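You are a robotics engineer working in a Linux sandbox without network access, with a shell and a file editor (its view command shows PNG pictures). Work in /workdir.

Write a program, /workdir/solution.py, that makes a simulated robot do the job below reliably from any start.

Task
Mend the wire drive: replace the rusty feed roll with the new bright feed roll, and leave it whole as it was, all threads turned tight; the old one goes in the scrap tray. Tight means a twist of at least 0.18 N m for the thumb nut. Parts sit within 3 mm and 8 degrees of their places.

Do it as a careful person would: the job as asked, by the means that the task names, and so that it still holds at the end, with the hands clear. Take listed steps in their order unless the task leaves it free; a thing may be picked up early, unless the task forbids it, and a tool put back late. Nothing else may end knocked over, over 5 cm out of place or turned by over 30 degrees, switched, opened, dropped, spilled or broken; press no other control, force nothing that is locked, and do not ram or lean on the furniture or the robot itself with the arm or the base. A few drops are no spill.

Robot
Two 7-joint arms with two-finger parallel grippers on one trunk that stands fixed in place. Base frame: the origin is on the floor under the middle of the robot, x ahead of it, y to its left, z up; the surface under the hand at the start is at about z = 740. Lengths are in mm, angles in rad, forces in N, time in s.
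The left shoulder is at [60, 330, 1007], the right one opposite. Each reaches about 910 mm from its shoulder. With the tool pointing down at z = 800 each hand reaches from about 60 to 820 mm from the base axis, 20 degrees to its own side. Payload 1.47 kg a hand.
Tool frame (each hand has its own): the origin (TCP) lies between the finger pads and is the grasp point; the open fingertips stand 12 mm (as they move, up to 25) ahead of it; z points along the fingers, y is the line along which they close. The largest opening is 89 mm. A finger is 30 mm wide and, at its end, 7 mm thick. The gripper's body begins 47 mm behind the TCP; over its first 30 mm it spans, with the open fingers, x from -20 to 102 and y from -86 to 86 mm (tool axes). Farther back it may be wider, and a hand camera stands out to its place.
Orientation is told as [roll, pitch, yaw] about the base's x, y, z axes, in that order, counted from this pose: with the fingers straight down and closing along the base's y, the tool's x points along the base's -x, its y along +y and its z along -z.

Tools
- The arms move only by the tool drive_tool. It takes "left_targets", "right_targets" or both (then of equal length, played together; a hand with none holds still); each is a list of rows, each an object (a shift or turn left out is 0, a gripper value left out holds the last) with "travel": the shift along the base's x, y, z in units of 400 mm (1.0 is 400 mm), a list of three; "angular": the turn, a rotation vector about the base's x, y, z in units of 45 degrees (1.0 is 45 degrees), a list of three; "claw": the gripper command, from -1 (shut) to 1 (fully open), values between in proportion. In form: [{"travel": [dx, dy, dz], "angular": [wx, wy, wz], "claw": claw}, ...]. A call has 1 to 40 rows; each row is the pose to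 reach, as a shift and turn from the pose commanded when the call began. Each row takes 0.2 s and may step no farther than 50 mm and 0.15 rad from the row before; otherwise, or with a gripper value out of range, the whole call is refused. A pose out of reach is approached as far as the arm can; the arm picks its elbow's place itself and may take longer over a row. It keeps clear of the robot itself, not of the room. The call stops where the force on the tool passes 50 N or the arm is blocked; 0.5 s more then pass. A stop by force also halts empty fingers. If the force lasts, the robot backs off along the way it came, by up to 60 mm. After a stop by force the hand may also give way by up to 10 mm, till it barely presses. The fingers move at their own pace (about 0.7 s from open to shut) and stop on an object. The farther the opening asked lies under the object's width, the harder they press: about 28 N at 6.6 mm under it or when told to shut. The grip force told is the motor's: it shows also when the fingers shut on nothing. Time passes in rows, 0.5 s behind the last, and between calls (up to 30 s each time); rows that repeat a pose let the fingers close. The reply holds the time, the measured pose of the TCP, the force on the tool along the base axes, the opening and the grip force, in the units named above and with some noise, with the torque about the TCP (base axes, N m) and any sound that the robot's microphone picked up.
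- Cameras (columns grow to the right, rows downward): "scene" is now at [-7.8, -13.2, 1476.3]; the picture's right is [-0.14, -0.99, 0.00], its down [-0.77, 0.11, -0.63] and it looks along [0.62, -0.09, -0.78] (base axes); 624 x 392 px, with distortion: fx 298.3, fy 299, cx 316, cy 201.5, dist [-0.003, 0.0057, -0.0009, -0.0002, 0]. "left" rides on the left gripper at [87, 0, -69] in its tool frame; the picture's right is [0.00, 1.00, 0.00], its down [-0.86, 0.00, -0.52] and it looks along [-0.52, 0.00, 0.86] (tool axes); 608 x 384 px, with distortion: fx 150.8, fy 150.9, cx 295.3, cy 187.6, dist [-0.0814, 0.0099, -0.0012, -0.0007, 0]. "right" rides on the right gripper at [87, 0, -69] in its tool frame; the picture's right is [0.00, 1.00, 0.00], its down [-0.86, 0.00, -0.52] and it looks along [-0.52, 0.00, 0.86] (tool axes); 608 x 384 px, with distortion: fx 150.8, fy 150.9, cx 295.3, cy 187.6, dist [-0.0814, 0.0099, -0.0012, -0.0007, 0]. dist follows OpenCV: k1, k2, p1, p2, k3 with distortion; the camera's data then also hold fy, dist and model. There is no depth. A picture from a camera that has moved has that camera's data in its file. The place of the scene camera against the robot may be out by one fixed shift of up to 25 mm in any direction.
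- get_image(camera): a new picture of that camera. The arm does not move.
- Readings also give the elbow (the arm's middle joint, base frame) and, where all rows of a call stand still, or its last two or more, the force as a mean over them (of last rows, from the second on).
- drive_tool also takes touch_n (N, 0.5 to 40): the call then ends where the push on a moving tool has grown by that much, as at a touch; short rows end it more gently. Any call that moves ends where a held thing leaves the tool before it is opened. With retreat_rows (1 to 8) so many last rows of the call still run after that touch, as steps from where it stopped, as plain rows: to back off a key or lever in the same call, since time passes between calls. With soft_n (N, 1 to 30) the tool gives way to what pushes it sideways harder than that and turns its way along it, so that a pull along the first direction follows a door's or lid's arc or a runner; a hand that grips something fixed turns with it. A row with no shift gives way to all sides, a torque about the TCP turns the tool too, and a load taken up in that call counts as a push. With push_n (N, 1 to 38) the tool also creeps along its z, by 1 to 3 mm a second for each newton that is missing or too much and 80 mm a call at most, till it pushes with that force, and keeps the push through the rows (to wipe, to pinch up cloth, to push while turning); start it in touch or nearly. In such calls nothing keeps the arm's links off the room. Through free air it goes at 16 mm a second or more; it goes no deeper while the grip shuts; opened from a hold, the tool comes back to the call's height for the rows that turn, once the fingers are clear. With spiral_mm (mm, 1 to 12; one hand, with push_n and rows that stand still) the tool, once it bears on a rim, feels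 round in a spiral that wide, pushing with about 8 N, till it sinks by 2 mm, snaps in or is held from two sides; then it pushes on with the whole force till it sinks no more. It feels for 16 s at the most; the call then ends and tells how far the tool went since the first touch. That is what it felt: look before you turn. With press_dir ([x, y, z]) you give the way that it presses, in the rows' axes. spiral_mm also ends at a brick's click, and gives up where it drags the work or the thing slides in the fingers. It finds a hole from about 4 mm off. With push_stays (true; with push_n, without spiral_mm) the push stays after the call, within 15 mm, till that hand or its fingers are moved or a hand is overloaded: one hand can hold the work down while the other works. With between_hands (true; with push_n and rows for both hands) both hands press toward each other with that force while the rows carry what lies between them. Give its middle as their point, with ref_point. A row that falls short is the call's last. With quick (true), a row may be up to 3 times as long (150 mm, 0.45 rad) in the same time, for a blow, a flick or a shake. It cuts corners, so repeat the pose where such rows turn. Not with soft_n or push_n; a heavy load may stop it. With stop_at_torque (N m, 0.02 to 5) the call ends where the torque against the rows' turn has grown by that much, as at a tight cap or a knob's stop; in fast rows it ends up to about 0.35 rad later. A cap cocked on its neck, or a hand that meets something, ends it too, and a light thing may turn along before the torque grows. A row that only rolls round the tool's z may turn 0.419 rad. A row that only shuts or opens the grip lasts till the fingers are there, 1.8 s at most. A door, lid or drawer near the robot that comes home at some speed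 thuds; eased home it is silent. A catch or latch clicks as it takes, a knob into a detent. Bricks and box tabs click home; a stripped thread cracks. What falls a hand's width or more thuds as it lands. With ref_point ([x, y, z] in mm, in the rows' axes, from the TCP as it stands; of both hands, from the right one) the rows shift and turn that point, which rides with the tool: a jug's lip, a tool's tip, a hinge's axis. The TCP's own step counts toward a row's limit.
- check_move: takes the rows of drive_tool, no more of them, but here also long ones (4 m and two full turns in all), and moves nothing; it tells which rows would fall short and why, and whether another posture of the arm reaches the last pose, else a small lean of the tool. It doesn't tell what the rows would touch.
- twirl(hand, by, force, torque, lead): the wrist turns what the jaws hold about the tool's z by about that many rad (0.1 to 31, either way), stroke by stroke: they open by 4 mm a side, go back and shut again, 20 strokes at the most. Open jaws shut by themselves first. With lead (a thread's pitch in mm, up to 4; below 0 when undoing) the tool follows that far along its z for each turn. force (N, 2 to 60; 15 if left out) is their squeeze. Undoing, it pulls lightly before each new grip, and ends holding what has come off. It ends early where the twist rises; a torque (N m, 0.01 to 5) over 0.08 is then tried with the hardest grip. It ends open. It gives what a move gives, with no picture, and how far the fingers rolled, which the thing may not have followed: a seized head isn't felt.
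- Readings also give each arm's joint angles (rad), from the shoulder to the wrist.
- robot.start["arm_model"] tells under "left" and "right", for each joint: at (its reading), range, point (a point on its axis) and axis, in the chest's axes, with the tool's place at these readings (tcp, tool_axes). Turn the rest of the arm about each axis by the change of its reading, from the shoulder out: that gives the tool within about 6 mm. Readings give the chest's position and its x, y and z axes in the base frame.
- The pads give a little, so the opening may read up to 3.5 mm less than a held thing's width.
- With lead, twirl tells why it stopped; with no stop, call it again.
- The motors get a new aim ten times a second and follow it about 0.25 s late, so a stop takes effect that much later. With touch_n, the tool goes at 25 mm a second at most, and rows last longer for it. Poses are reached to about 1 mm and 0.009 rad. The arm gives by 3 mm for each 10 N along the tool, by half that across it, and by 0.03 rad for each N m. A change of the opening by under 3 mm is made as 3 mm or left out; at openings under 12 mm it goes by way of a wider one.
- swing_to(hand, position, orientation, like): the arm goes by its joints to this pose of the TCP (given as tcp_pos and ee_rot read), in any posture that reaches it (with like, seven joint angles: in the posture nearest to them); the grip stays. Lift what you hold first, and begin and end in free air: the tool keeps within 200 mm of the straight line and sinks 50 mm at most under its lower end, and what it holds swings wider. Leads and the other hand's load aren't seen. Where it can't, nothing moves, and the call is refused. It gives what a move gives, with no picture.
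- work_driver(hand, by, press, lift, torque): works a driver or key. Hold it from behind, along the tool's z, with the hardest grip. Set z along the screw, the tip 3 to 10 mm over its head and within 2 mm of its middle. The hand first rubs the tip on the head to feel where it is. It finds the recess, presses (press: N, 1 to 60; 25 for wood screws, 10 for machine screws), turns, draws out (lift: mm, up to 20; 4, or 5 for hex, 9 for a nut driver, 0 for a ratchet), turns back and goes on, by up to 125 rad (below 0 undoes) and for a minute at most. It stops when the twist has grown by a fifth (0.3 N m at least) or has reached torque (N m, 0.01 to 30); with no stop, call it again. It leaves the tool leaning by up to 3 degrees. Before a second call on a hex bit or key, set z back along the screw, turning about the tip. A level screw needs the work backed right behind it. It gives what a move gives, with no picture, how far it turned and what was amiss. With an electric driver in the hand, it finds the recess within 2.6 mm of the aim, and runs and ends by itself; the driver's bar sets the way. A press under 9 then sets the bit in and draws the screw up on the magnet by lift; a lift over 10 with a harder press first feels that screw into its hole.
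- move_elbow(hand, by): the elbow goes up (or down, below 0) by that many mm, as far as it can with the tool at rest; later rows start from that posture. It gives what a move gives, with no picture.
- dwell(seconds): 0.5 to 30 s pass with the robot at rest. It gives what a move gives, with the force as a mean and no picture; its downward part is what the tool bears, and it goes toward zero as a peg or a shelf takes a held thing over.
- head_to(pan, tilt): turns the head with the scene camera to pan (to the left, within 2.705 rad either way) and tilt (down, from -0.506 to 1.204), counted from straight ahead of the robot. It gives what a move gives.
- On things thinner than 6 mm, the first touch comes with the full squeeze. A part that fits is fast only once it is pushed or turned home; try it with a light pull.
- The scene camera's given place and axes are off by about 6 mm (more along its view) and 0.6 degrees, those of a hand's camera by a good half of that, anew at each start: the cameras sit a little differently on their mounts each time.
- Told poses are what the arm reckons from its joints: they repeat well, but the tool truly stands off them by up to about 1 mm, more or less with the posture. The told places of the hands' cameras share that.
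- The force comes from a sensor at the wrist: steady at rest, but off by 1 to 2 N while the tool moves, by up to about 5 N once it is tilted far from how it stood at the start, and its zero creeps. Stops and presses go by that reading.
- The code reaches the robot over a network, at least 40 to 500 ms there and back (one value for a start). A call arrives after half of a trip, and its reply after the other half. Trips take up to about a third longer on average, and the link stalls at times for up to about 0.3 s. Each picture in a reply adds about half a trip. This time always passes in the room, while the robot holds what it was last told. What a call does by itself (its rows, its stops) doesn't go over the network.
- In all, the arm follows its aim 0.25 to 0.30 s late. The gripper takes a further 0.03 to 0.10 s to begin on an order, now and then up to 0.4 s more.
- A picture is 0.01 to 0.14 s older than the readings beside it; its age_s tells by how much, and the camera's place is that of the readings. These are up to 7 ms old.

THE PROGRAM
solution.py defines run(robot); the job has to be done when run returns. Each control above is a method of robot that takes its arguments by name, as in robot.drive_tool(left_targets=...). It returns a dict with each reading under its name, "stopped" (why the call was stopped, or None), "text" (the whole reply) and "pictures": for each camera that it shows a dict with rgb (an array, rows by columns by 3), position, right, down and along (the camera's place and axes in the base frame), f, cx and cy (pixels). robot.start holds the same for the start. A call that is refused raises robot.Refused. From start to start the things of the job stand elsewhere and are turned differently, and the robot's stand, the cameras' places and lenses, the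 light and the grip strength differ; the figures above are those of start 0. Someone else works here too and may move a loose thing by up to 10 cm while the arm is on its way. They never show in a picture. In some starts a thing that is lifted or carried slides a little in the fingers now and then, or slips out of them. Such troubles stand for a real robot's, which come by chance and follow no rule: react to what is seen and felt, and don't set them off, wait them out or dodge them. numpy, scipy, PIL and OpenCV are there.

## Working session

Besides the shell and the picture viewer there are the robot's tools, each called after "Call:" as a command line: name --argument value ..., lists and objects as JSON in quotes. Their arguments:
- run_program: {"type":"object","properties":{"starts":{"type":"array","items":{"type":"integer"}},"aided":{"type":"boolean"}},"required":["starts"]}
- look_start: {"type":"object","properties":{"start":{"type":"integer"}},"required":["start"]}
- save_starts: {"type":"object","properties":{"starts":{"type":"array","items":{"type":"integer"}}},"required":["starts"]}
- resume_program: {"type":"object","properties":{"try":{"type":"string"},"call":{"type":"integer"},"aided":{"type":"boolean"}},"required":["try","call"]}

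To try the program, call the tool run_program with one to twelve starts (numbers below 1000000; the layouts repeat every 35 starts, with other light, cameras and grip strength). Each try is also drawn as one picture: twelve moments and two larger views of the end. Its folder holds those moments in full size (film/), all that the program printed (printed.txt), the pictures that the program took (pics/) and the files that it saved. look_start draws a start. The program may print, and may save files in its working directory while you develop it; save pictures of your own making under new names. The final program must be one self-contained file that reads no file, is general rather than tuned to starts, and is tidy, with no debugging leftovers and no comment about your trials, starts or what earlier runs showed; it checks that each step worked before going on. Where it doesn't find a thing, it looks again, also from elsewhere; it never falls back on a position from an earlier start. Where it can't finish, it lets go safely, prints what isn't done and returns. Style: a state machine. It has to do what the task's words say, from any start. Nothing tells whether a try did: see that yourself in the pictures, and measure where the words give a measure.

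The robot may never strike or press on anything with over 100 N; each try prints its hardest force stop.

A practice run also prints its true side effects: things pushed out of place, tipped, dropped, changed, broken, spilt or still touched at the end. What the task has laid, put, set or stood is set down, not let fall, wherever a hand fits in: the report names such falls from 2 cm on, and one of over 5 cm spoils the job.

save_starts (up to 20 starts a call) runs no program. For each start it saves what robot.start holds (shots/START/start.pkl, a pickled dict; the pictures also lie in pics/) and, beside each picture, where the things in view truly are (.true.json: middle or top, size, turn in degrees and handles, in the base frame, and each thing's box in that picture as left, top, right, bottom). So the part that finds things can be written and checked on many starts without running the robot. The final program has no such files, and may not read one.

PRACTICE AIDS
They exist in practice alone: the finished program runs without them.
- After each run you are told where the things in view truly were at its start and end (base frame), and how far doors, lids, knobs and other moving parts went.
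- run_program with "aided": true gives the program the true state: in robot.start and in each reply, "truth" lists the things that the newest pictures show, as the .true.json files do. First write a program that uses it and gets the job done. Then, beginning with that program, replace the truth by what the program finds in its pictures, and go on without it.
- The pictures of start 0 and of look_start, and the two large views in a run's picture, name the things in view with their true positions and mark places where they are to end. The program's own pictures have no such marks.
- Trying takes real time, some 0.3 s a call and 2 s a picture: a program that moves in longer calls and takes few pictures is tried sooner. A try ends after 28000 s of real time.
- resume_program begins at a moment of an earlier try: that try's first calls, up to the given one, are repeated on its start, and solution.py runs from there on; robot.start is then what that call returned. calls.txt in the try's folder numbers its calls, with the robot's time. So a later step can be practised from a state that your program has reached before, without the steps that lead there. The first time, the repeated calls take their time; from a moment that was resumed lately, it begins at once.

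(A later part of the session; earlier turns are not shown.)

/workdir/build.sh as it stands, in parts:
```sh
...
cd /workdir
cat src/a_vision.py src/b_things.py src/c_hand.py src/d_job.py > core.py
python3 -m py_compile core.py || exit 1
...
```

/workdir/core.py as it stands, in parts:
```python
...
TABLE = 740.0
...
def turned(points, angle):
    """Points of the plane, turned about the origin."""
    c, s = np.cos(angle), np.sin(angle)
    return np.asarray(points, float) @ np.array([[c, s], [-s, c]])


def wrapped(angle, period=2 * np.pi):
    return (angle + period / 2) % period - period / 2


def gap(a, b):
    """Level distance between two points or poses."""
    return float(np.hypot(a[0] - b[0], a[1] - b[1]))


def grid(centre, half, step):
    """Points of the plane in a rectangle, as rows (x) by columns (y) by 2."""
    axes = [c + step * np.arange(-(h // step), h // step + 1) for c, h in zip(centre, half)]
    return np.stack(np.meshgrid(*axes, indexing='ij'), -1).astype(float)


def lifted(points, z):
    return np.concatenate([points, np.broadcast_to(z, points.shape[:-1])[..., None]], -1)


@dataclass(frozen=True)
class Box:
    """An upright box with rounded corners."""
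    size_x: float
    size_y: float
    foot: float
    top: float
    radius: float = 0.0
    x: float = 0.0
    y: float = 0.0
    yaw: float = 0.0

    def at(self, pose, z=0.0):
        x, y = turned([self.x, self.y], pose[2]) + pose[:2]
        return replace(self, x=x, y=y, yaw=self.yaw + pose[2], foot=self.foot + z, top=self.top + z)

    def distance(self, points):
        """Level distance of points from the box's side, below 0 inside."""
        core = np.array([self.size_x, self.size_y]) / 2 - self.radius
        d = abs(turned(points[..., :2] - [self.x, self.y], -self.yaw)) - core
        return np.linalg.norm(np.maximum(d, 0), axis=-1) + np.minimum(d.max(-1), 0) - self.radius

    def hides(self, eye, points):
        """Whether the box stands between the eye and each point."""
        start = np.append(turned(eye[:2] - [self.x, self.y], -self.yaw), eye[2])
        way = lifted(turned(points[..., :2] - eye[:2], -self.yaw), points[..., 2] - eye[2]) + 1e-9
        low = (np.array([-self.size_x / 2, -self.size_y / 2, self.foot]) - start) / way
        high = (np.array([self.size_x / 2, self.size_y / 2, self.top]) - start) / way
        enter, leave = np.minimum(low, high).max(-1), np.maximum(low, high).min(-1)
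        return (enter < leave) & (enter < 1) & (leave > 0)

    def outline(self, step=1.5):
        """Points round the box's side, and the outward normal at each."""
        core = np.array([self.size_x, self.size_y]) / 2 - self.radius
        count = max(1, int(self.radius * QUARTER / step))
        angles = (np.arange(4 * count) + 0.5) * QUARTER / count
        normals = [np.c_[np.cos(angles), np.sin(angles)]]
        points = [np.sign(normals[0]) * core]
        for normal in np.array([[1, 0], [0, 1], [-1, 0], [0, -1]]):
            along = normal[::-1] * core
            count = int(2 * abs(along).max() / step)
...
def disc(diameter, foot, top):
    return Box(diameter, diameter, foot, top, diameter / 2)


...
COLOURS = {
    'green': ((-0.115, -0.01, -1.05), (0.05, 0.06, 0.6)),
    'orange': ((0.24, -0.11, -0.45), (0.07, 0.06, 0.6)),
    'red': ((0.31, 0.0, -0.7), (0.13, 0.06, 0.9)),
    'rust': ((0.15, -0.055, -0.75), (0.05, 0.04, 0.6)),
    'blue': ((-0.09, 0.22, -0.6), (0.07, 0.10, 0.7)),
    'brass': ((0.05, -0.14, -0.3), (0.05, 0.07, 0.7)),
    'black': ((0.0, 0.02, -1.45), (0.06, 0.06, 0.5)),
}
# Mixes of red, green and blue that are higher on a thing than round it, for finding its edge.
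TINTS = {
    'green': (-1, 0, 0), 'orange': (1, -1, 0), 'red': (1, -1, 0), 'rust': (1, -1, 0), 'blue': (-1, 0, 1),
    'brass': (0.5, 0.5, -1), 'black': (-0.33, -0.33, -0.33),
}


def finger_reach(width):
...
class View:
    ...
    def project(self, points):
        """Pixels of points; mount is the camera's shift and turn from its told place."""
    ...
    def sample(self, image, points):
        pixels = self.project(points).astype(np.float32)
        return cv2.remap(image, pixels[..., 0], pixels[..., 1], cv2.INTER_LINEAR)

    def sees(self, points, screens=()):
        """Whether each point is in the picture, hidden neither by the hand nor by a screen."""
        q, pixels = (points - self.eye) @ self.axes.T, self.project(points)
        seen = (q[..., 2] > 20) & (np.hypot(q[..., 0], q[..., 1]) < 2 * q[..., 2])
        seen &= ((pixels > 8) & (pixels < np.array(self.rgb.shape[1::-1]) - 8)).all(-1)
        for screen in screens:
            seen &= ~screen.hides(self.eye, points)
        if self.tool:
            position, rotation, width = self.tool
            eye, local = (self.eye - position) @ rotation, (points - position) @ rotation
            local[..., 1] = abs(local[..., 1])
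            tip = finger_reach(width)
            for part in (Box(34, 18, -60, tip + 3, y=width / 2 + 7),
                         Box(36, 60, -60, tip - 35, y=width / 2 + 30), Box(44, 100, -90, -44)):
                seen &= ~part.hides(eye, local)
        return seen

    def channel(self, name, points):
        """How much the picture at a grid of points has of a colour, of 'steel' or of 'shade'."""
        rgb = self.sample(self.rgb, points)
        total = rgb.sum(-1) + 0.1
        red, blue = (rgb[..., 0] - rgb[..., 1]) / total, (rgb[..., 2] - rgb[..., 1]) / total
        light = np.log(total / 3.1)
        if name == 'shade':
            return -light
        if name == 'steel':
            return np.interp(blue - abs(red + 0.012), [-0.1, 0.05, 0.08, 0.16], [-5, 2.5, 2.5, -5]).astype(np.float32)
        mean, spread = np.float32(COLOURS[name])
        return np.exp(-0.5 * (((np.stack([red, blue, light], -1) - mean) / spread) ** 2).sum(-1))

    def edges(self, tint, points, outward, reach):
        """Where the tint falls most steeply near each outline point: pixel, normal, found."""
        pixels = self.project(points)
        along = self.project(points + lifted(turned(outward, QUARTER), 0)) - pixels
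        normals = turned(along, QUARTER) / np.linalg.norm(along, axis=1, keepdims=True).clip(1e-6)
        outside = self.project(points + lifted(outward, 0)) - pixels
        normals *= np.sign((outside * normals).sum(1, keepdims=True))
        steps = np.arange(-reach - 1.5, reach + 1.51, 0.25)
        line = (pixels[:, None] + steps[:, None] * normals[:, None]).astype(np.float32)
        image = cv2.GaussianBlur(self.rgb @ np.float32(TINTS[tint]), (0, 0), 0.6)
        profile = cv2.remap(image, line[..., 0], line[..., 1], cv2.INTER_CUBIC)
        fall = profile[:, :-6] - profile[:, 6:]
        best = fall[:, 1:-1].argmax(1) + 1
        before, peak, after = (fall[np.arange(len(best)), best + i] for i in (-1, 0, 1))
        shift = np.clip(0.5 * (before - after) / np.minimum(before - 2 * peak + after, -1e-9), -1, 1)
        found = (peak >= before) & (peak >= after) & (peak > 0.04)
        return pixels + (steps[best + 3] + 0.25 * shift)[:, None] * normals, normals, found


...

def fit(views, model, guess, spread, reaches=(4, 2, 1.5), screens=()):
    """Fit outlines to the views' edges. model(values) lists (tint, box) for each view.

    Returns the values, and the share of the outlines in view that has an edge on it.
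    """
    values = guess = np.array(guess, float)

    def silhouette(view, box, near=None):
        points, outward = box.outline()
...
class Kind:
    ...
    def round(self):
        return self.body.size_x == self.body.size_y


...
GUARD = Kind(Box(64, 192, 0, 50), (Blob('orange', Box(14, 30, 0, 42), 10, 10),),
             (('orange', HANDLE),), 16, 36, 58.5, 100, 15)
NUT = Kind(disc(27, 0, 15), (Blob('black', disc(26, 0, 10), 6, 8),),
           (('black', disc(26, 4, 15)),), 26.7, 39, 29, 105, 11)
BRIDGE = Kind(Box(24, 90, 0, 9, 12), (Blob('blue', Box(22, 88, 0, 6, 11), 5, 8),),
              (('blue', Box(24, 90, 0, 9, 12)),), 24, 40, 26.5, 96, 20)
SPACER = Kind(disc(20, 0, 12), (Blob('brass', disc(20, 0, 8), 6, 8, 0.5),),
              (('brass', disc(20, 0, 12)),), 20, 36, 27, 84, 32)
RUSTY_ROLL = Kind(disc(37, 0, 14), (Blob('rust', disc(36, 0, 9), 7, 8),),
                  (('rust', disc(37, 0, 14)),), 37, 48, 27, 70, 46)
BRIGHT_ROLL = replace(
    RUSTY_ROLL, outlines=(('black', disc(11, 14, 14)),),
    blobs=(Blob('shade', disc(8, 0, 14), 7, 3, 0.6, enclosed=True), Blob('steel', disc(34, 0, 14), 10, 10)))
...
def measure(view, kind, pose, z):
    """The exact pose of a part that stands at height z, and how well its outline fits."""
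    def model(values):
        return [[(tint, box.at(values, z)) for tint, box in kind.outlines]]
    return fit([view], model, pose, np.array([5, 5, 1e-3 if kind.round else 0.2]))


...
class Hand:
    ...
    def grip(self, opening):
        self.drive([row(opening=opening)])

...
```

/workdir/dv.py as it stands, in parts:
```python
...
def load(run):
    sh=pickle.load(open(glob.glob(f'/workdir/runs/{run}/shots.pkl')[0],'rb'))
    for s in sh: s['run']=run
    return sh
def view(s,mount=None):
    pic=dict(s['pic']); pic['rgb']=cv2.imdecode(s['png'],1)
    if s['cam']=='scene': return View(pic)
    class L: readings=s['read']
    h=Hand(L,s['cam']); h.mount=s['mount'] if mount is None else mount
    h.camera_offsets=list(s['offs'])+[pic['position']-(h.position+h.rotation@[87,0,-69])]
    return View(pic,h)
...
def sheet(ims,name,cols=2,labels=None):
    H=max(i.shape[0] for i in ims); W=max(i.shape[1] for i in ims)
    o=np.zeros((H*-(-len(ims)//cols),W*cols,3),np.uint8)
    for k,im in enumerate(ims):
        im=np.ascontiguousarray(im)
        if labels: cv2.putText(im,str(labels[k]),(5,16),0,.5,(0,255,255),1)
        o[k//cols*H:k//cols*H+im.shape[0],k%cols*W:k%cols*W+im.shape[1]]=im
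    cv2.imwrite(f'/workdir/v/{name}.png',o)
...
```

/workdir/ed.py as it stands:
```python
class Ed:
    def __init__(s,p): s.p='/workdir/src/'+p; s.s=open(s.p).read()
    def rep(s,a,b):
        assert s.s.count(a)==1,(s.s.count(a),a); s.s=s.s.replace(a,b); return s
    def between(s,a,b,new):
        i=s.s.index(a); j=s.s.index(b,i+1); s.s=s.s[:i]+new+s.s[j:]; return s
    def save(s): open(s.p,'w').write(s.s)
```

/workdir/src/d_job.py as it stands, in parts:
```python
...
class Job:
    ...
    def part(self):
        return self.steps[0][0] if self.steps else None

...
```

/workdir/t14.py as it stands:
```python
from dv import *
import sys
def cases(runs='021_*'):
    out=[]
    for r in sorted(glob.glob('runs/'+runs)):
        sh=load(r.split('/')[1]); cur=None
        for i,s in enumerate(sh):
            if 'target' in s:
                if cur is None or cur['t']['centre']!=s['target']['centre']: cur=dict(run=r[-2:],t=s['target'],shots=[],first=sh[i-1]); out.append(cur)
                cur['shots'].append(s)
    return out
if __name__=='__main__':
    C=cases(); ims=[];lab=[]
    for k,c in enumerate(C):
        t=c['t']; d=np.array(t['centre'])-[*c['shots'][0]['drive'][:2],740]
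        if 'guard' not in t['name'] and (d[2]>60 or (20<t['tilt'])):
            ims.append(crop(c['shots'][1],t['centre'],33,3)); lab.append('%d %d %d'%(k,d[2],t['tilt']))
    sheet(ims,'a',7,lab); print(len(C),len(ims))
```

View /workdir/v/a.png

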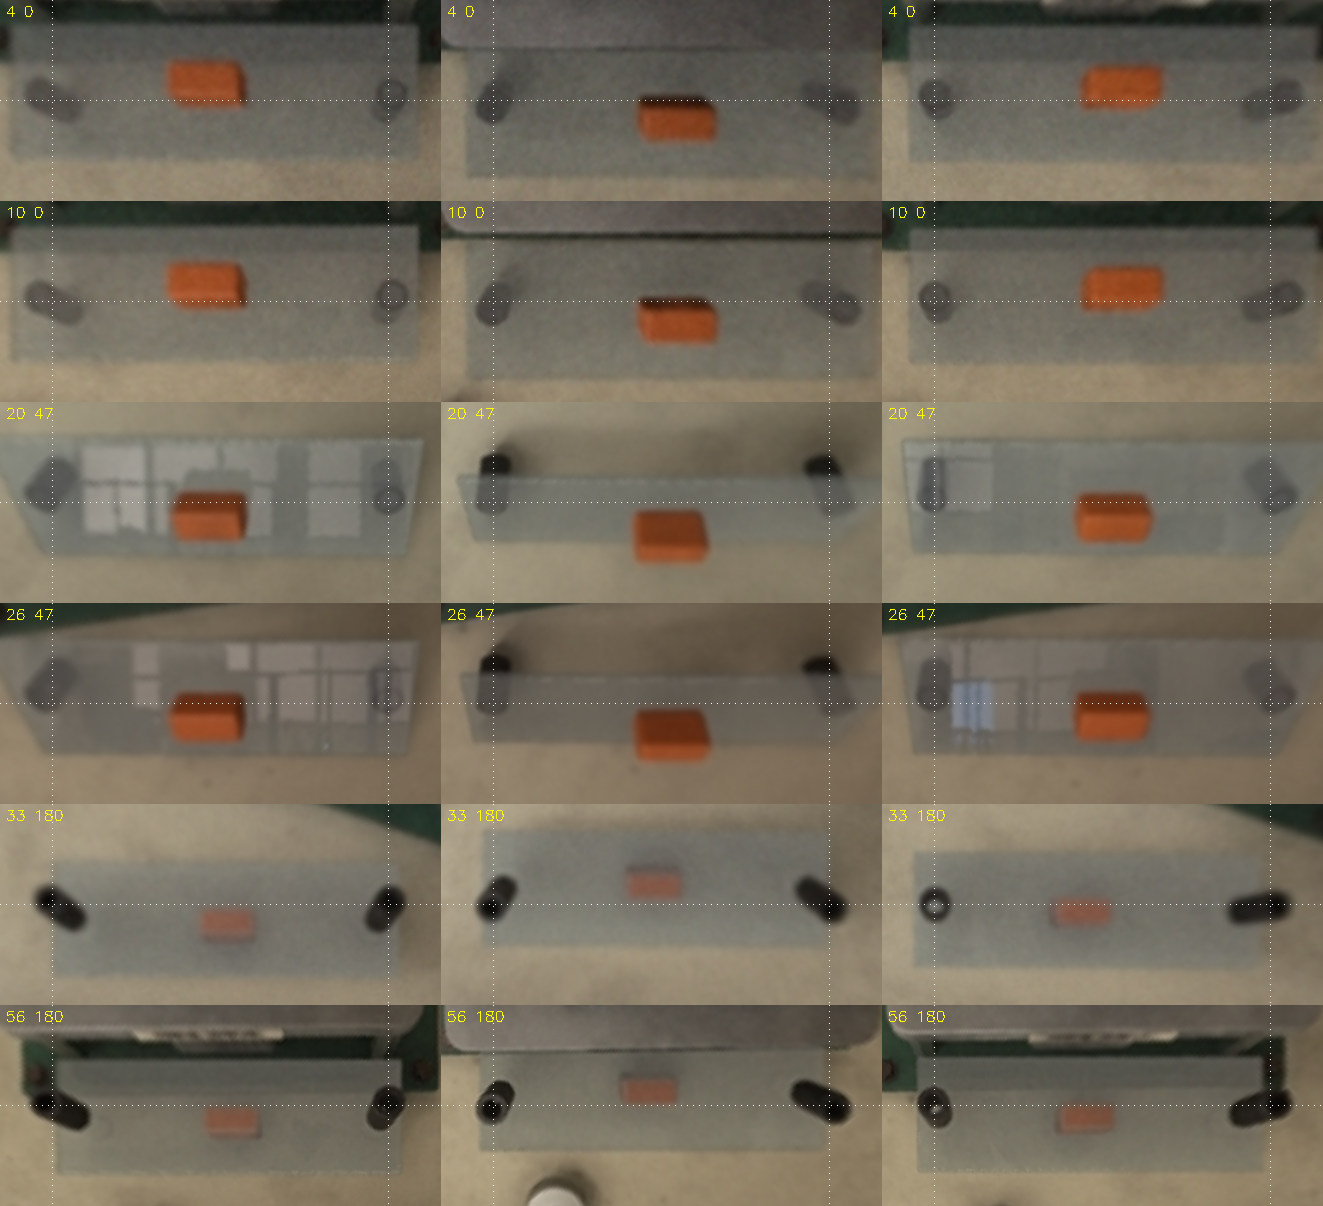

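```bash
cd /workdir; cp -r src src_v1; python3 - <<'E'
from ed import Ed
e=Ed('a_vision.py')
e.rep("""    'black': ((0.0, 0.02, -1.45), (0.06, 0.06, 0.5)),
""","""    'black': ((0.0, 0.02, -1.45), (0.06, 0.06, 0.5)),
    'steel': ((-0.01, 0.02, 0.0), (0.06, 0.07, 0.7)),
""")
e.between("    def channel(self","    def edges",'''    def unshaded(self, places, z, screens):
        """Whether each place of a level grid at height z is in view."""
        seen, step = np.uint8(self.sees(lifted(places, z))), places[1, 0, 0] - places[0, 0, 0]
        for screen in screens:
            if screen.top > z:
                rim = screen.outline(8)[0] - self.eye[:2]
                shadow = np.vstack([self.eye[:2] + rim * (self.eye[2] - z) / max(self.eye[2] - height, 10)
                                    for height in (max(screen.foot, z), screen.top)])
                cells = np.int32(np.round((shadow - places[0, 0]) / step))
                cv2.fillConvexPoly(seen, cv2.convexHull(cells[:, ::-1].copy()), 0)
        return seen > 0

    def channel(self, name, points):
        """How much the picture at a grid of points has of a colour, or of 'shade'."""
        rgb = self.sample(self.rgb, points)
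        total = rgb.sum(-1) + 0.1
        red, blue = (rgb[..., 0] - rgb[..., 1]) / total, (rgb[..., 2] - rgb[..., 1]) / total
        light = np.log(total / 3.1)
        if name == 'shade':
            return -light
        mean, spread = np.float32(COLOURS[name])
        return np.exp(-0.5 * (((np.stack([red, blue, light], -1) - mean) / spread) ** 2).sum(-1))

''')
e.rep("""        image = cv2.GaussianBlur(self.rgb @ np.float32(TINTS[tint]), (0, 0), 0.6)
""","""        rgb = cv2.GaussianBlur(self.rgb, (0, 0), 0.6)
        image = rgb @ np.float32(TINTS[tint])
        if tint in HUES:
            image /= rgb.mean(-1) + 0.15
""")
e.rep("""'black': (-0.33, -0.33, -0.33),
}
""","""'black': (-0.33, -0.33, -0.33),
}
HUES = ('rust', 'brass')        # tints that are taken apart from the brightness
""")
e.between("@dataclass(frozen=True)\nclass Blob","def fit(",'''@dataclass(frozen=True)
class Blob:
    """A level patch that has more of a channel than a band round it, which begins a margin away."""
    channel: str
    patch: Box
    margin: float = 0.0
    band: float = 0.0
    contrast: float = 0.7
    enclosed: bool = False      # whether the band has less on every side, not just on the whole
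    least: float = 0.0          # what it scores even where it does not show

    def score(self, values, seen, window, yaw):
        away = self.patch.at([0, 0, yaw]).distance(window)

        def mean(mask, needed):
            kernel = np.float32(mask / mask.sum())
            share = cv2.filter2D(seen, -1, kernel)
            return cv2.filter2D(values, -1, kernel) / share.clip(needed), share >= needed
        inside, valid = mean(away <= 0, 0.6)
        if self.band:
            band = abs(away - self.margin - self.band / 2) <= self.band / 2
            outside, enough = mean(band, 0.7 if self.enclosed else 0.3)
            inside, valid = inside - (cv2.dilate(inside, np.uint8(band)) if self.enclosed else outside), valid & enough
        return np.clip(valid * inside / self.contrast, self.least, 2)


def section(views, channel, places, z, screens):
    """What the views agree on of a channel in a level grid at height z, and where enough of them see it."""
    seen = np.array([view.unshaded(places, z, screens) for view in views])
    values = np.array([view.channel(channel, lifted(places, z)) for view in views])
    count = seen.sum(0)
    enough = count >= min(2, len(views))
    agreed = (np.where(seen, values, 9).min(0) + (values * seen).sum(0) / count.clip(1)) / 2
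    return np.float32(agreed * enough), np.float32(enough)


def detect(views, blobs, centre, half, heights=(TABLE,), yaws=(0.0,), screens=(), step=2.0):
    """Where in a rectangle all blobs show, standing at one of the heights: (score, pose, z), best first."""
    extent = max(np.hypot(abs(b.patch.x) + b.patch.size_x / 2, abs(b.patch.y) + b.patch.size_y / 2)
                 + b.margin + b.band for b in blobs)
    places = grid(centre, np.add(half, extent), step)
    window = grid((0, 0), (extent, extent), step)
    scores = np.ones((len(heights), len(yaws), *places.shape[:2]), np.float32)
    for level, z in zip(scores, heights):
        for blob in blobs:
            values, seen = section(views, blob.channel, places, z + blob.patch.top, screens)
            level *= np.array([blob.score(values, seen, window, yaw) for yaw in yaws]) ** (1 / len(blobs))
    best = scores.max((0, 1)) * (abs(places - centre[:2]) <= half).all(-1)
    peaks = (best > 0.3) & (best >= cv2.dilate(best, np.ones((15, 15))))
    found = []
    for i, j in zip(*np.nonzero(peaks)):
        level, turn = np.unravel_index(scores[..., i, j].argmax(), scores.shape[:2])
        found.append((best[i, j], np.append(places[i, j], yaws[turn]), heights[level]))
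    return sorted(found, key=lambda entry: -entry[0])


''')
e.rep('''    def sees(self, points, screens=()):
''','''    def sees(self, points, screens=()):
''')
e.save()
E
cat src/a_vision.py src/b_things.py src/c_hand.py src/d_job.py > core.py
cat > t17.py <<'E'
# measure(): single close views, all kinds
from dv import *
import pickle,os,sys
KIN={'finger guard':(GUARD,'guard'),'left thumb nut':(NUT,'nut'),'right thumb nut':(NUT,'nut'),'axle bridge':(BRIDGE,'bridge'),'spacer':(SPACER,'spacer'),'rusty roll':(RUSTY_ROLL,'rusty'),'new roll':(BRIGHT_ROLL,'bright')}
def closeups():
    out=[]
    for r in sorted(glob.glob('runs/018_*')+glob.glob('runs/02[02-9]_*')+glob.glob('runs/019_*')):
        if not os.path.exists(r+'/shots.pkl'): continue
        last=None
        for s in load(r.split('/')[1]):
            if s['state'] not in('find','low') or not s['truth']: continue
            kind,key=KIN[s['part']] if s['state']=='find' else KIN['new roll']; p=s['read'][s['cam']+'_tcp_pos']
            T=[o for o in s['truth'] if key in o['name'] and o.get('tilt') in(0,180) and gap(o['centre'],p)<12 and o['foot_top_z'][0]<742]
            if T and (key,T[0]['centre'])!=last: out.append((s,kind,key,T[0])); last=(key,T[0]['centre'])
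    return out
if __name__=='__main__':
    res={}
    for s,kind,key,o in closeups():
        v=view(s); c=np.array([*o['centre'][:2],np.radians(o['yaw']+90)])
        p,q=measure(v,kind,c+[1.5,-1.5,0.03],TABLE)
        res.setdefault(key,[]).append((gap(p,c) if s['mount'].any() else np.nan,q))
    for k,r in res.items():
        r=np.array(r); print(k,len(r),'err',np.sort(r[~np.isnan(r[:,0]),0])[-4:],'q',np.sort(r[:,1])[:5])
E
python3 t17.py
```

```text
rusty 15 err [1.49 1.62 1.74 2.41] q [0.43 0.45 0.47 0.47 0.47]
bright 30 err [1.15 1.17 1.3  1.71] q [0.1  0.1  0.65 0.8  0.85]
spacer 12 err [1.96 2.71 3.77 3.87] q [0.33 0.33 0.33 0.57 0.57]
bridge 12 err [2.1  2.34 2.45 2.64] q [0.82 0.84 0.85 0.85 0.85]
nut 26 err [1.51 1.55 1.78 1.95] q [0.96 0.98 1.   1.   1.  ]
guard 18 err [1.19 1.42 1.52 2.63] q [0.91 0.96 0.96 0.98 0.98]
```

```bash
cd /workdir; cat > t18.py <<'E'
from t17 import *
L=[]
for s,kind,key,o in closeups():
    v=view(s); c=np.array([*o['centre'][:2],np.radians(o['yaw']+90)])
    p,q=measure(v,kind,c+[1.5,-1.5,0.03],TABLE); L.append((q,gap(p,c),key,s,kind,c,p))
pick=[]
for key,n,f in (('rusty',3,0),('spacer',3,0),('bright',2,0),('bridge',2,1)):
    pick+=sorted([l for l in L if l[2]==key],key=lambda l:l[0] if not f else -l[1]*l[3]['mount'].any())[:n]
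ims=[];lab=[]
for q,e,key,s,kind,c,p in pick:
    v=view(s); u=v.project(np.append(c[:2],747)); H=28 if key!='bridge' else 56; sc=280//(2*H)
    u=u.round(); im=cv2.resize(cv2.getRectSubPix(img(s),(2*H+1,2*H+1),(float(u[0]),float(u[1]))),None,fx=sc,fy=sc,interpolation=cv2.INTER_CUBIC)
    for tint,box in kind.outlines:
        for pose,col in ((c,(0,255,0)),):
            b=box.at(pose,TABLE); pts,out=b.outline(); near=((v.eye[:2]-pts)*out).sum(1)>0; P=lifted(pts,np.where(near,b.foot,b.top))
            for x in v.project(P): cv2.circle(im,tuple(np.int32((x-u+H+.5)*sc)),1,col,-1)
            px,_,f=v.edges(tint,P,out,4)
            for x in px[f]: cv2.circle(im,tuple(np.int32((x-u+H+.5)*sc)),1,(255,0,255),-1)
    ims.append(im); lab.append('%s q%.2f e%.1f %d'%(s['run'][2:],q,e,s['mount'].any()))
sheet(ims,'a',5,lab)
E
python3 t18.py
```

```text
(no output)
```

View /workdir/v/a.png

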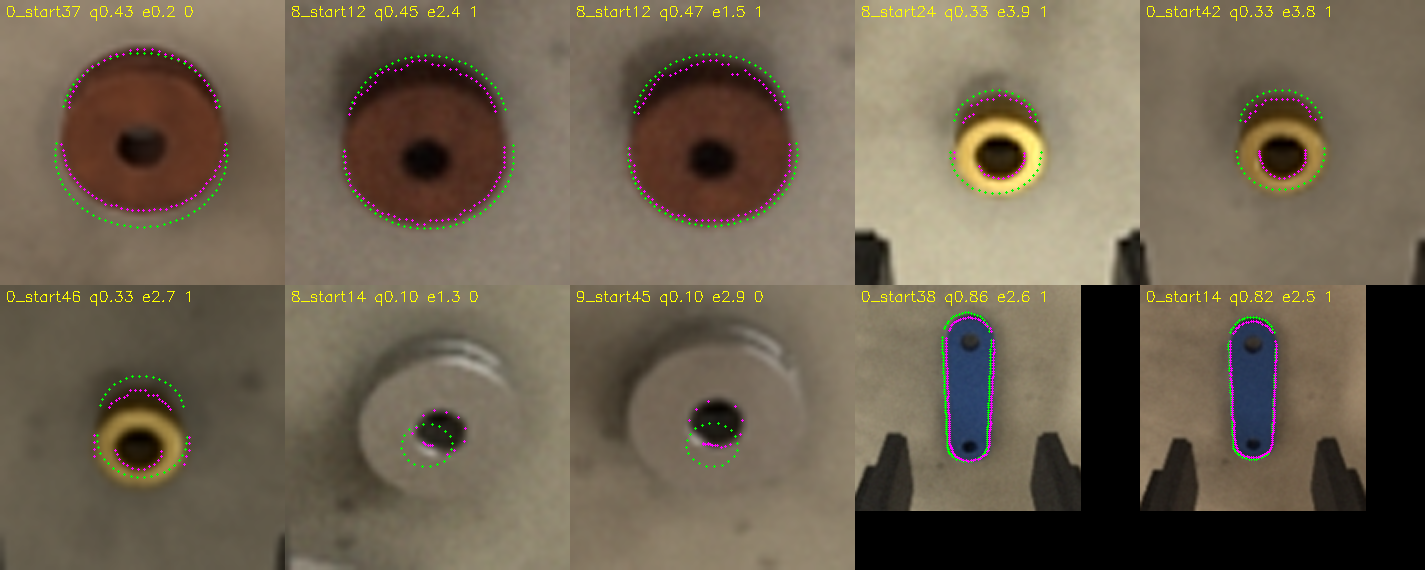

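```bash
cd /workdir; python3 - <<'E'
from ed import Ed
e=Ed('a_vision.py')
e.rep("""        rgb = cv2.GaussianBlur(self.rgb, (0, 0), 0.6)
        image = rgb @ np.float32(TINTS[tint])
        if tint in HUES:
            image /= rgb.mean(-1) + 0.15
""","""        image = cv2.GaussianBlur(self.rgb @ np.float32(TINTS[tint]), (0, 0), 0.6)
""")
e.rep("HUES = ('rust', 'brass')        # tints that are taken apart from the brightness\n","")
e.rep("'brass': (0.5, 0.5, -1), ","'unblue': (1, 0, -1), 'brass': (0.5, 0.5, -1), ")
e.save()
E
cat src/a_vision.py src/b_things.py src/c_hand.py src/d_job.py > core.py
cat > t19.py <<'E'
from t17 import *
D=[(view(s),s,kind,key,o) for s,kind,key,o in closeups()]
V={'spacer':[[('black',disc(11.3,12,12)),('brass',disc(20,12,12))],[('black',disc(11.3,12,12))]],
'rusty':[[('rust',disc(35.5,14,14))],[('rust',disc(35.5,14,14)),('black',disc(10.5,14,14))]],
'bright':[[('black',disc(d,14,14))] for d in (11,10.3)],
'bridge':[[('blue',Box(24,90,9,9,12))],[('blue',Box(23.5,89,9,9,11.7))]+[('unblue',replace(disc(9,9,9),y=y)) for y in (33,-33)],[('blue',Box(23.5,89,5,9,11.7))]+[('unblue',replace(disc(9,9,9),y=y)) for y in (33,-33)]],
'nut':[list(NUT.outlines)],'guard':[list(GUARD.outlines)]}
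for key in V:
  for ol in V[key]:
    r=[]
    for v,s,kind,k,o in D:
        if k!=key: continue
        c=np.array([*o['centre'][:2],np.radians(o['yaw']+90)])
        p,q=measure(v,replace(kind,outlines=ol),c+[1.5,-1.5,0.03],TABLE)
        if not s['mount'].any(): p,q=measure(v,replace(kind,outlines=ol),detect([v],kind.blobs[:1],c,(8,8),yaws=(c[2],))[0][1],TABLE); r.append((np.nan,np.nan,q)); continue
        yaw=s['read'][s['cam']+'_ee_rot'][2]; r.append((*turned(p[:2]-c[:2],-yaw),q))
    r=np.array(r); print(key,len(r),'mean',np.nanmean(r[:,:2],0),'sd',np.nanstd(r[:,:2],0),'max',np.nanmax(abs(r[:,:2]),0),'q',np.sort(r[:,2])[:4])
E
python3 t19.py 2>&1 | tail -12
```

```text
spacer 12 mean [-0.11 -0.01] sd [0.99 0.66] max [2.27 1.11] q [0.65 0.72 0.72 0.73]
spacer 12 mean [0.37 0.04] sd [1.48 0.8 ] max [3.7  1.87] q [0.6  0.65 0.65 0.75]
rusty 15 mean [ 0.11 -0.37] sd [0.39 0.42] max [0.73 1.01] q [0.53 0.57 0.61 0.64]
rusty 15 mean [ 0.33 -0.31] sd [0.34 0.39] max [0.8  0.88] q [0.59 0.63 0.7  0.71]
bright 30 mean [0.04 0.16] sd [0.47 0.69] max [1.14 1.67] q [0.65 0.85 0.85 0.85]
bright 30 mean [-0.09  0.19] sd [0.53 0.73] max [1.17 1.83] q [0.8 0.9 1.  1. ]
bridge 12 mean [0.01 0.3 ] sd [0.77 0.69] max [1.74 1.47] q [0.89 0.98 0.98 0.99]
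bridge 12 mean [-0.14  0.31] sd [0.7  0.68] max [1.54 1.49] q [0.98 0.99 0.99 0.99]
bridge 12 mean [0.32 0.3 ] sd [0.7  0.68] max [1.86 1.51] q [0.94 0.98 0.98 0.99]
nut 26 mean [-0.26  0.07] sd [0.74 0.71] max [1.49 1.91] q [0.96 0.98 1.   1.  ]
guard 18 mean [0.03 0.09] sd [0.8  0.65] max [2.56 1.38] q [0.91 0.96 0.96 0.98]
```

```bash
cd /workdir; cat > src/b_things.py <<'E'


# --------------------------------------------------------------------------------------- things

@dataclass(frozen=True)
class Rest:
    """A way in which a part can lie. Heights count from what it lies on."""
    blobs: tuple        # what it is found by
    yaws: int           # how many yaws, 15 degrees apart, look different
    grip: tuple         # the middle of where the pads take it
    width: float        # between the fingers
    turn: float = 0.0   # from x toward z, to bring it upright; the fingers then close along y, else along x
    alike: int = 1      # how many times in a full turn the rest repeats


@dataclass(frozen=True)
class Kind:
    """A sort of part. Heights count from its own foot."""
    body: Box           # the room that it takes
    rests: tuple        # the first is upright
    outlines: tuple     # (tint, box): what it is measured by
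    opening: float      # of the fingers on the drive
    seat: float         # height of its foot above the table when it is in place
    entry: float        # how much higher it first meets its axle or pins

    @property
    def upright(self):
        return self.rests[0]

    @property
    def round(self):
        return self.body.size_x == self.body.size_y

    @property
    def hang(self):
        """The height of the TCP while the part is held."""
        return self.upright.grip[2] + FINGER - BITE


FINGER = 25     # how far the shut fingertips stand ahead of the TCP
BITE = 5        # how far they reach past the middle of a grip


def patch(size_x, size_y, z, x=0.0, y=0.0):
    return Box(size_x, size_y, z, z, x=x, y=y)


def spot(diameter, z, x=0.0, y=0.0):
    return Box(diameter, diameter, z, z, diameter / 2, x, y)


def sockets(x, z, contrast, least):
    return tuple(Blob('shade', spot(14, z, x, y), 5, 8, contrast, least=least) for y in (84, -84))


HANDLE = Box(15.3, 30.8, 31.5, 49, 2)
GUARD = Kind(Box(64, 192, 0, 50), (
    Rest((Blob('orange', patch(14, 30, 42), 6, 10), *sockets(0, 14, 0.2, 0.4)), 12, (0, 0, 38.5), 16, alike=2),
    Rest((Blob('orange', patch(18, 30, 33, 11), 6, 10), *sockets(-8, 15, 0.2, 0)), 24, (21, 0, 35), 31, 0.82),
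    Rest((Blob('pink', patch(14, 30, 10), 6, 10), *sockets(0, 40, 1.0, 0)), 12, (0, 84, 42), 16, 1.65, 2),
), (('orange', HANDLE),), 36, 100, 15)

NUT_RIM = Box(26, 26, 4, 15, 13)
NUT = Kind(disc(27, 0, 15), (
    Rest((Blob('shade', spot(6, 15), 4.5, 2, 0.4, True), Blob('black', spot(25, 10))), 1, (0, 0, 9), 26.7, alike=24),
    Rest((Blob('black', patch(14, 24, 13), 3, 8),), 12, (0, 0, 13), 26.7, 1.05),
), (('black', NUT_RIM),), 39, 105, 11)
NUT_HEADLONG = Rest((), 1, (0, 0, 7), 26.7, 1.5, 24)

BRIDGE = Kind(Box(24, 90, 0, 9, 12), (
    Rest((Blob('blue', Box(22, 88, 6, 6, 11), 5, 8),), 12, (0, 0, 6.5), 24, alike=2),
), (('blue', Box(23.5, 89, 9, 9, 11.7)), ('unblue', spot(9, 9, y=33)), ('unblue', spot(9, 9, y=-33))), 40, 96, 20)

SPACER = Kind(disc(20, 0, 12), (
    Rest((Blob('shade', spot(8, 12), 2.5, 3, 0.5), Blob('brass', spot(20, 10), 4, 8, 0.5)), 1, (0, 0, 7), 20, alike=24),
    Rest((Blob('brass', patch(11, 18, 10), 3, 8),), 12, (0, 0, 10), 20, 1.05, 2),
), (('brass', spot(20, 12)), ('black', spot(11.3, 12))), 36, 84, 32)

ROLL_BORE = Blob('shade', spot(8, 14), 7, 3, 0.6, True)
RUSTY_ROLL = Kind(disc(37, 0, 14), (
    Rest((replace(ROLL_BORE, least=0.2), Blob('rust', spot(34, 10), 5, 8)), 1, (0, 0, 7), 37, alike=24),
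    Rest((Blob('rust', patch(13, 33, 18), 3, 8),), 12, (0, 0, 18), 37, 1.05, 2),
), (('rust', spot(35.5, 14)), ('black', spot(10.5, 14))), 48, 70, 46)
BRIGHT_ROLL = replace(
    RUSTY_ROLL, outlines=(('black', spot(10.5, 14)),),
    rests=(replace(RUSTY_ROLL.upright, blobs=(ROLL_BORE, Blob('steel', spot(34, 14)))),))

TRAY = Box(100, 120, 0, 30, 10)
TRAY_BLOBS = (Blob('red', Box(90, 110, 22, 22, 10), 15, 15),)
TRAY_FLOOR = 4
TRAY_BODY = (replace(TRAY, top=TRAY_FLOOR), *(Box(4, 120, 0, 30, x=x) for x in (48, -48)),
             *(Box(100, 4, 0, 30, y=y) for y in (58, -58)))

# The drive, from the table's top midway between its axles; x points to its back.
AXLES = (33.0, -33.0)
GUARD_X = -8.0
PLATE = Box(153.5, 249, 0, 4.7, 2, x=22.8)
DECK = Box(146, 212, 46, 61, x=25)
DRIVE_BLOBS = (Blob('green', patch(18, 236, 4, x=-42), 6, 14, 0.4),
               Blob('orange', patch(14, 30, 142, x=GUARD_X), 10, 10))
DRIVE_SIDE = (                          # one of its two mirrored halves
    Box(14, 14, 0, 10, 7, -44, 114), Box(14, 14, 0, 10, 7, 89, 114),        # bolts in the plate
    Box(48, 48, 60, 70, 24, y=33), Box(10, 10, 60, 116, 5, y=33),           # gear and axle
    Box(16, 16, 60, 100, 8, GUARD_X, 84), Box(7, 7, 60, 114, 3, GUARD_X, 84),   # post and pin for the guard
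    Box(15, 15, 60, 83, x=18.5, y=73), Box(7, 42, 73, 81, x=18.5, y=80),    # wire guide
    Box(28, 92, 60, 78, x=74, y=46), Box(32, 32, 60, 90, 16, 75, 41))       # pressure arm and its roller
DRIVE_BODY = (PLATE, Box(138, 200, 0, 60, 10, x=25), disc(30, 60, 70), Box(30, 40, 0, 60, x=95),
              *(replace(box, y=side * box.y) for box in DRIVE_SIDE for side in (1, -1)))
LEAFLET = tuple(Box(300, 620, 0, top, x=front + 150) for front, top in ((100, 30), (122, 70), (150, 130), (195, 270)))


class Place(Enum):
    DRIVE = auto()
    TABLE = auto()
    TRAY = auto()
    HAND = auto()
    LOST = auto()


@dataclass(eq=False)
class Part:
    name: str
    kind: Kind
    home: tuple                     # x, y on the drive
    place: Place = Place.DRIVE
    pose: np.ndarray = field(default_factory=lambda: np.zeros(3))   # where it last lay off the drive


def measure(views, kind, pose, z, spread_z=1e-3):
    """The exact pose and height of a part that lies flat, and how well its outlines fit."""
    def model(values):
        return [[(tint, box.at(values, values[3])) for tint, box in kind.outlines]] * len(views)
    values, quality = fit(views, model, np.append(pose, z), np.array([5, 5, 1e-3 if kind.round else 0.2, spread_z]))
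    return values[:3], values[3], quality


def calibrate(views, drive):
    """The mount of the views' camera and the drive's pose, from its base plate and guard handle."""
    def model(values):
        for view in views:
            view.mount = values[3:]
        handle = replace(HANDLE, x=GUARD_X).at(values, TABLE + GUARD.seat)
        return [[('green', PLATE.at(values, TABLE)), ('orange', handle)]] * len(views)
    spread = np.array([10, 10, 0.1, 2.5, 2.5, 3, 0.003, 0.003, 0.003])
    values, quality = fit(views, model, np.append(drive, np.zeros(6)), spread, (9, 6, 3, 2, 1.5),
                          [DECK.at(drive, TABLE)])
    return values[:3], values[3:], quality
E
sed -i "s/^    'rust': ((0.15/    'pink': ((0.08, -0.01, -0.2), (0.035, 0.05, 0.6)),\n&/" src/a_vision.py
cat src/a_vision.py src/b_things.py src/c_hand.py src/d_job.py > core.py
cat > t20.py <<'E'
from t14 import *
import time,sys
from multiprocessing import Pool
K={'guard':GUARD,'nut':NUT,'bridge':BRIDGE,'spacer':SPACER,'rusty':RUSTY_ROLL,'bright':BRIGHT_ROLL}
def kind_of(name): return [v for k,v in K.items() if k in name][0]
def screens(c):
    s=c['shots'][0]; d=s['drive']; out=[b.at(d,TABLE) for b in DRIVE_BODY+LEAFLET]+[b.at(s['tray'],TABLE) for b in TRAY_BODY]
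    seen={}
    for s in c['shots']+[c['first']]:
        for o in s['truth']:
            if 'centre' in o and any(k in o['name'] for k in K) and o['centre']!=c['t']['centre']: seen[tuple(o['centre'])]=o
    for o in seen.values():
        b=kind_of(o['name']).body
        if 'guard' in o['name']: continue
        out.append(replace(b,top=o['foot_top_z'][1]-o['foot_top_z'][0]).at([*o['centre'][:2],np.radians(o['yaw']+90)],o['foot_top_z'][0]))
    return out
def one(k):
    c=C[k]; t=c['t']; kind=kind_of(t['name']); vs=[view(s) for s in c['shots']]; scr=screens(c); d=c['shots'][0]['drive']; out=[]; t0=time.time()
    for rest in kind.rests:
        f=detect(vs,rest.blobs,np.array(t['centre'][:2]),(90,90),TABLE+np.arange(0,121,6),np.arange(rest.yaws)*np.pi/12,scr,4 if kind is GUARD else 2)
        T=[e for e in f if gap(e[1],t['centre'])<12 and abs(e[2]-t['foot_top_z'][0])<14]; F=[e for e in f if not any(e is x for x in T)]
        out.append(('%.2f e%.0f dz%.0f'%(T[0][0],gap(T[0][1],t['centre']),T[0][2]-t['foot_top_z'][0])+(' y%.0f'%np.degrees(wrapped(T[0][1][2]-np.radians(t['yaw']+90),np.pi)) if rest.yaws>1 else '') if T else '-')+(' F%.2f%s'%(F[0][0],(np.append(F[0][1][:2]-d[:2],F[0][2]-740)).astype(int).tolist()) if F else ''))
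    return '%d %s z%d t%d: '%(k,t['name'].split()[-1] if 'roll' not in t['name'] else 'rusty',t['foot_top_z'][0]-740,t['tilt'])+' | '.join(out).replace(', ',',')+' %.0fs'%(time.time()-t0)
C=cases(sys.argv[2] if len(sys.argv)>2 else '021_*')
if __name__=='__main__':
    cv2.setNumThreads(1)
    with Pool(4) as p:
        for l in p.map(one,[k for k,c in enumerate(C) if any(w in c['t']['name'] for w in sys.argv[1].split(','))]): print(l)
E
nproc; python3 t20.py guard,nut
```

```text
2
0 guard z0 t0: 1.31 e0 dz0 y0 F0.46[-27,-62,108] | 1.02 e8 dz6 y15 F0.56[-19,-66,102] | - 31s
1 nut z0 t54: - F0.72[-4,-24,114] | 0.70 e4 dz12 y53 F0.81[0,-30,108] 6s
2 nut z30 t90: 0.73 e7 dz12 F0.64[13,-43,78] | 0.77 e0 dz0 y-8 F0.68[-6,4,66] 6s
4 guard z0 t0: 1.32 e0 dz0 y0 F0.47[-25,-65,108] | - F0.61[-89,-5,0] | - 32s
5 nut z30 t0: 0.93 e3 dz6 F0.78[-4,-23,114] | 0.70 e2 dz-6 y83 F0.63[0,-31,108] 6s
6 nut z60 t180: 1.30 e0 dz0 F0.95[95,-5,54] | 0.39 e3 dz0 y82 F0.80[95,-3,48] 6s
10 guard z0 t0: 1.31 e0 dz0 y0 F0.51[-24,-62,102] | - F0.60[-76,9,18] | - 31s
11 nut z0 t0: 1.31 e2 dz0 F0.98[-306,79,84] | 0.61 e2 dz0 y-83 F0.89[-222,107,114] 6s
12 nut z20 t35: - F0.96[-49,-34,42] | 0.79 e2 dz4 y21 F0.71[18,1,48] 6s
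15 guard z-18 t47: - F0.74[-189,-15,0] | - F1.01[-173,-19,0] | - 32s
16 nut z0 t0: - F0.75[-172,-55,120] | - F0.88[-168,56,114] 6s
17 nut z60 t180: 1.37 e2 dz0 F0.87[14,5,66] | 0.53 e10 dz-6 y-51 F0.76[94,-4,48] 5s
20 guard z-18 t47: - F0.87[-137,3,0] | - F1.15[-125,0,0] | - 28s
21 nut z0 t0: 1.31 e2 dz0 F0.80[-7,-25,114] | 0.73 e2 dz0 y66 F0.83[-3,-31,108] 5s
22 nut z0 t0: 1.30 e0 dz0 F0.96[-91,31,6] | 0.72 e0 dz0 y-19 F0.73[-5,3,66] 5s
26 guard z-18 t47: - F0.85[-122,4,0] | - F1.02[-110,4,0] | - 29s
27 nut z60 t0: 1.26 e2 dz0 F0.88[-4,-25,114] | 0.60 e11 dz-12 y-1 F0.80[-2,-29,108] 5s
28 nut z0 t0: 1.25 e0 dz0 F0.83[-38,30,66] | 0.67 e3 dz0 y-8 F0.58[-4,-1,60] 6s
30 guard z0 t180: - F0.49[-28,-63,102] | - F0.55[-20,-67,96] | 0.50 e0 dz12 y-6 29s
31 nut z24 t0: 0.98 e0 dz6 F0.92[-83,85,36] | 0.70 e3 dz-6 y-74 F0.58[-9,-30,108] 5s
32 nut z113 t0: 1.28 e2 dz1 F0.78[18,-102,54] | 0.62 e6 dz-5 y4 F0.81[16,1,54] 5s
33 guard z0 t180: - F0.36[-56,74,114] | - F0.34[-64,-61,120] | 0.77 e0 dz6 y-4 29s
34 nut z0 t0: 1.24 e0 dz0 F0.82[-170,84,36] | 0.73 e0 dz0 y-64 F0.76[-6,-29,108] 5s
35 nut z-6 t90: - F1.02[-96,43,6] | 0.77 e0 dz6 y6 F0.60[-2,77,48] 5s
39 guard z0 t0: 1.28 e4 dz0 y0 F0.44[-31,68,102] | 0.53 e9 dz0 y15 F0.50[-27,60,114] | - 29s
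40 nut z60 t0: 1.30 e2 dz0 F0.93[-3,-27,114] | 0.74 e11 dz-12 y-6 F0.86[-1,-31,108] 6s
41 nut z0 t180: 0.86 e3 dz0 F0.78[-66,-10,96] | 0.58 e4 dz0 y76 F0.87[-106,-24,120] 6s
45 guard z0 t0: 1.36 e0 dz6 y-1 F0.47[-38,72,108] | 0.58 e9 dz0 y14 F0.40[-34,56,120] | - 30s
46 nut z-6 t88: - F0.81[-8,-28,114] | 0.82 e2 dz12 y-8 F0.73[-4,-32,108] 6s
47 nut z0 t180: 1.32 e2 dz0 F0.62[-4,-94,72] | 0.79 e2 dz0 y-29 F0.62[15,-56,48] 6s
51 guard z-18 t47: - F0.83[-119,-1,0] | - F1.07[-103,-1,0] | - 29s
52 nut z0 t0: 1.30 e0 dz0 F0.62[-227,10,102] | 0.64 e0 dz0 y8 F0.92[-141,24,114] 6s
53 nut z0 t0: 1.10 e0 dz0 F0.63[-2,-91,72] | 0.62 e2 dz0 y-81 F0.76[-6,2,66] 5s
56 guard z0 t180: - F0.52[-26,-62,108] | - F0.54[-18,-66,102] | 1.07 e0 dz6 y1 30s
57 nut z24 t0: 1.03 e0 dz6 F0.92[-71,80,36] | 0.65 e6 dz-12 y88 F0.75[-1,-31,108] 6s
58 nut z0 t0: 1.33 e0 dz0 F0.72[-235,-67,90] | 0.68 e0 dz0 y-64 F0.92[-151,-43,114] 5s
```

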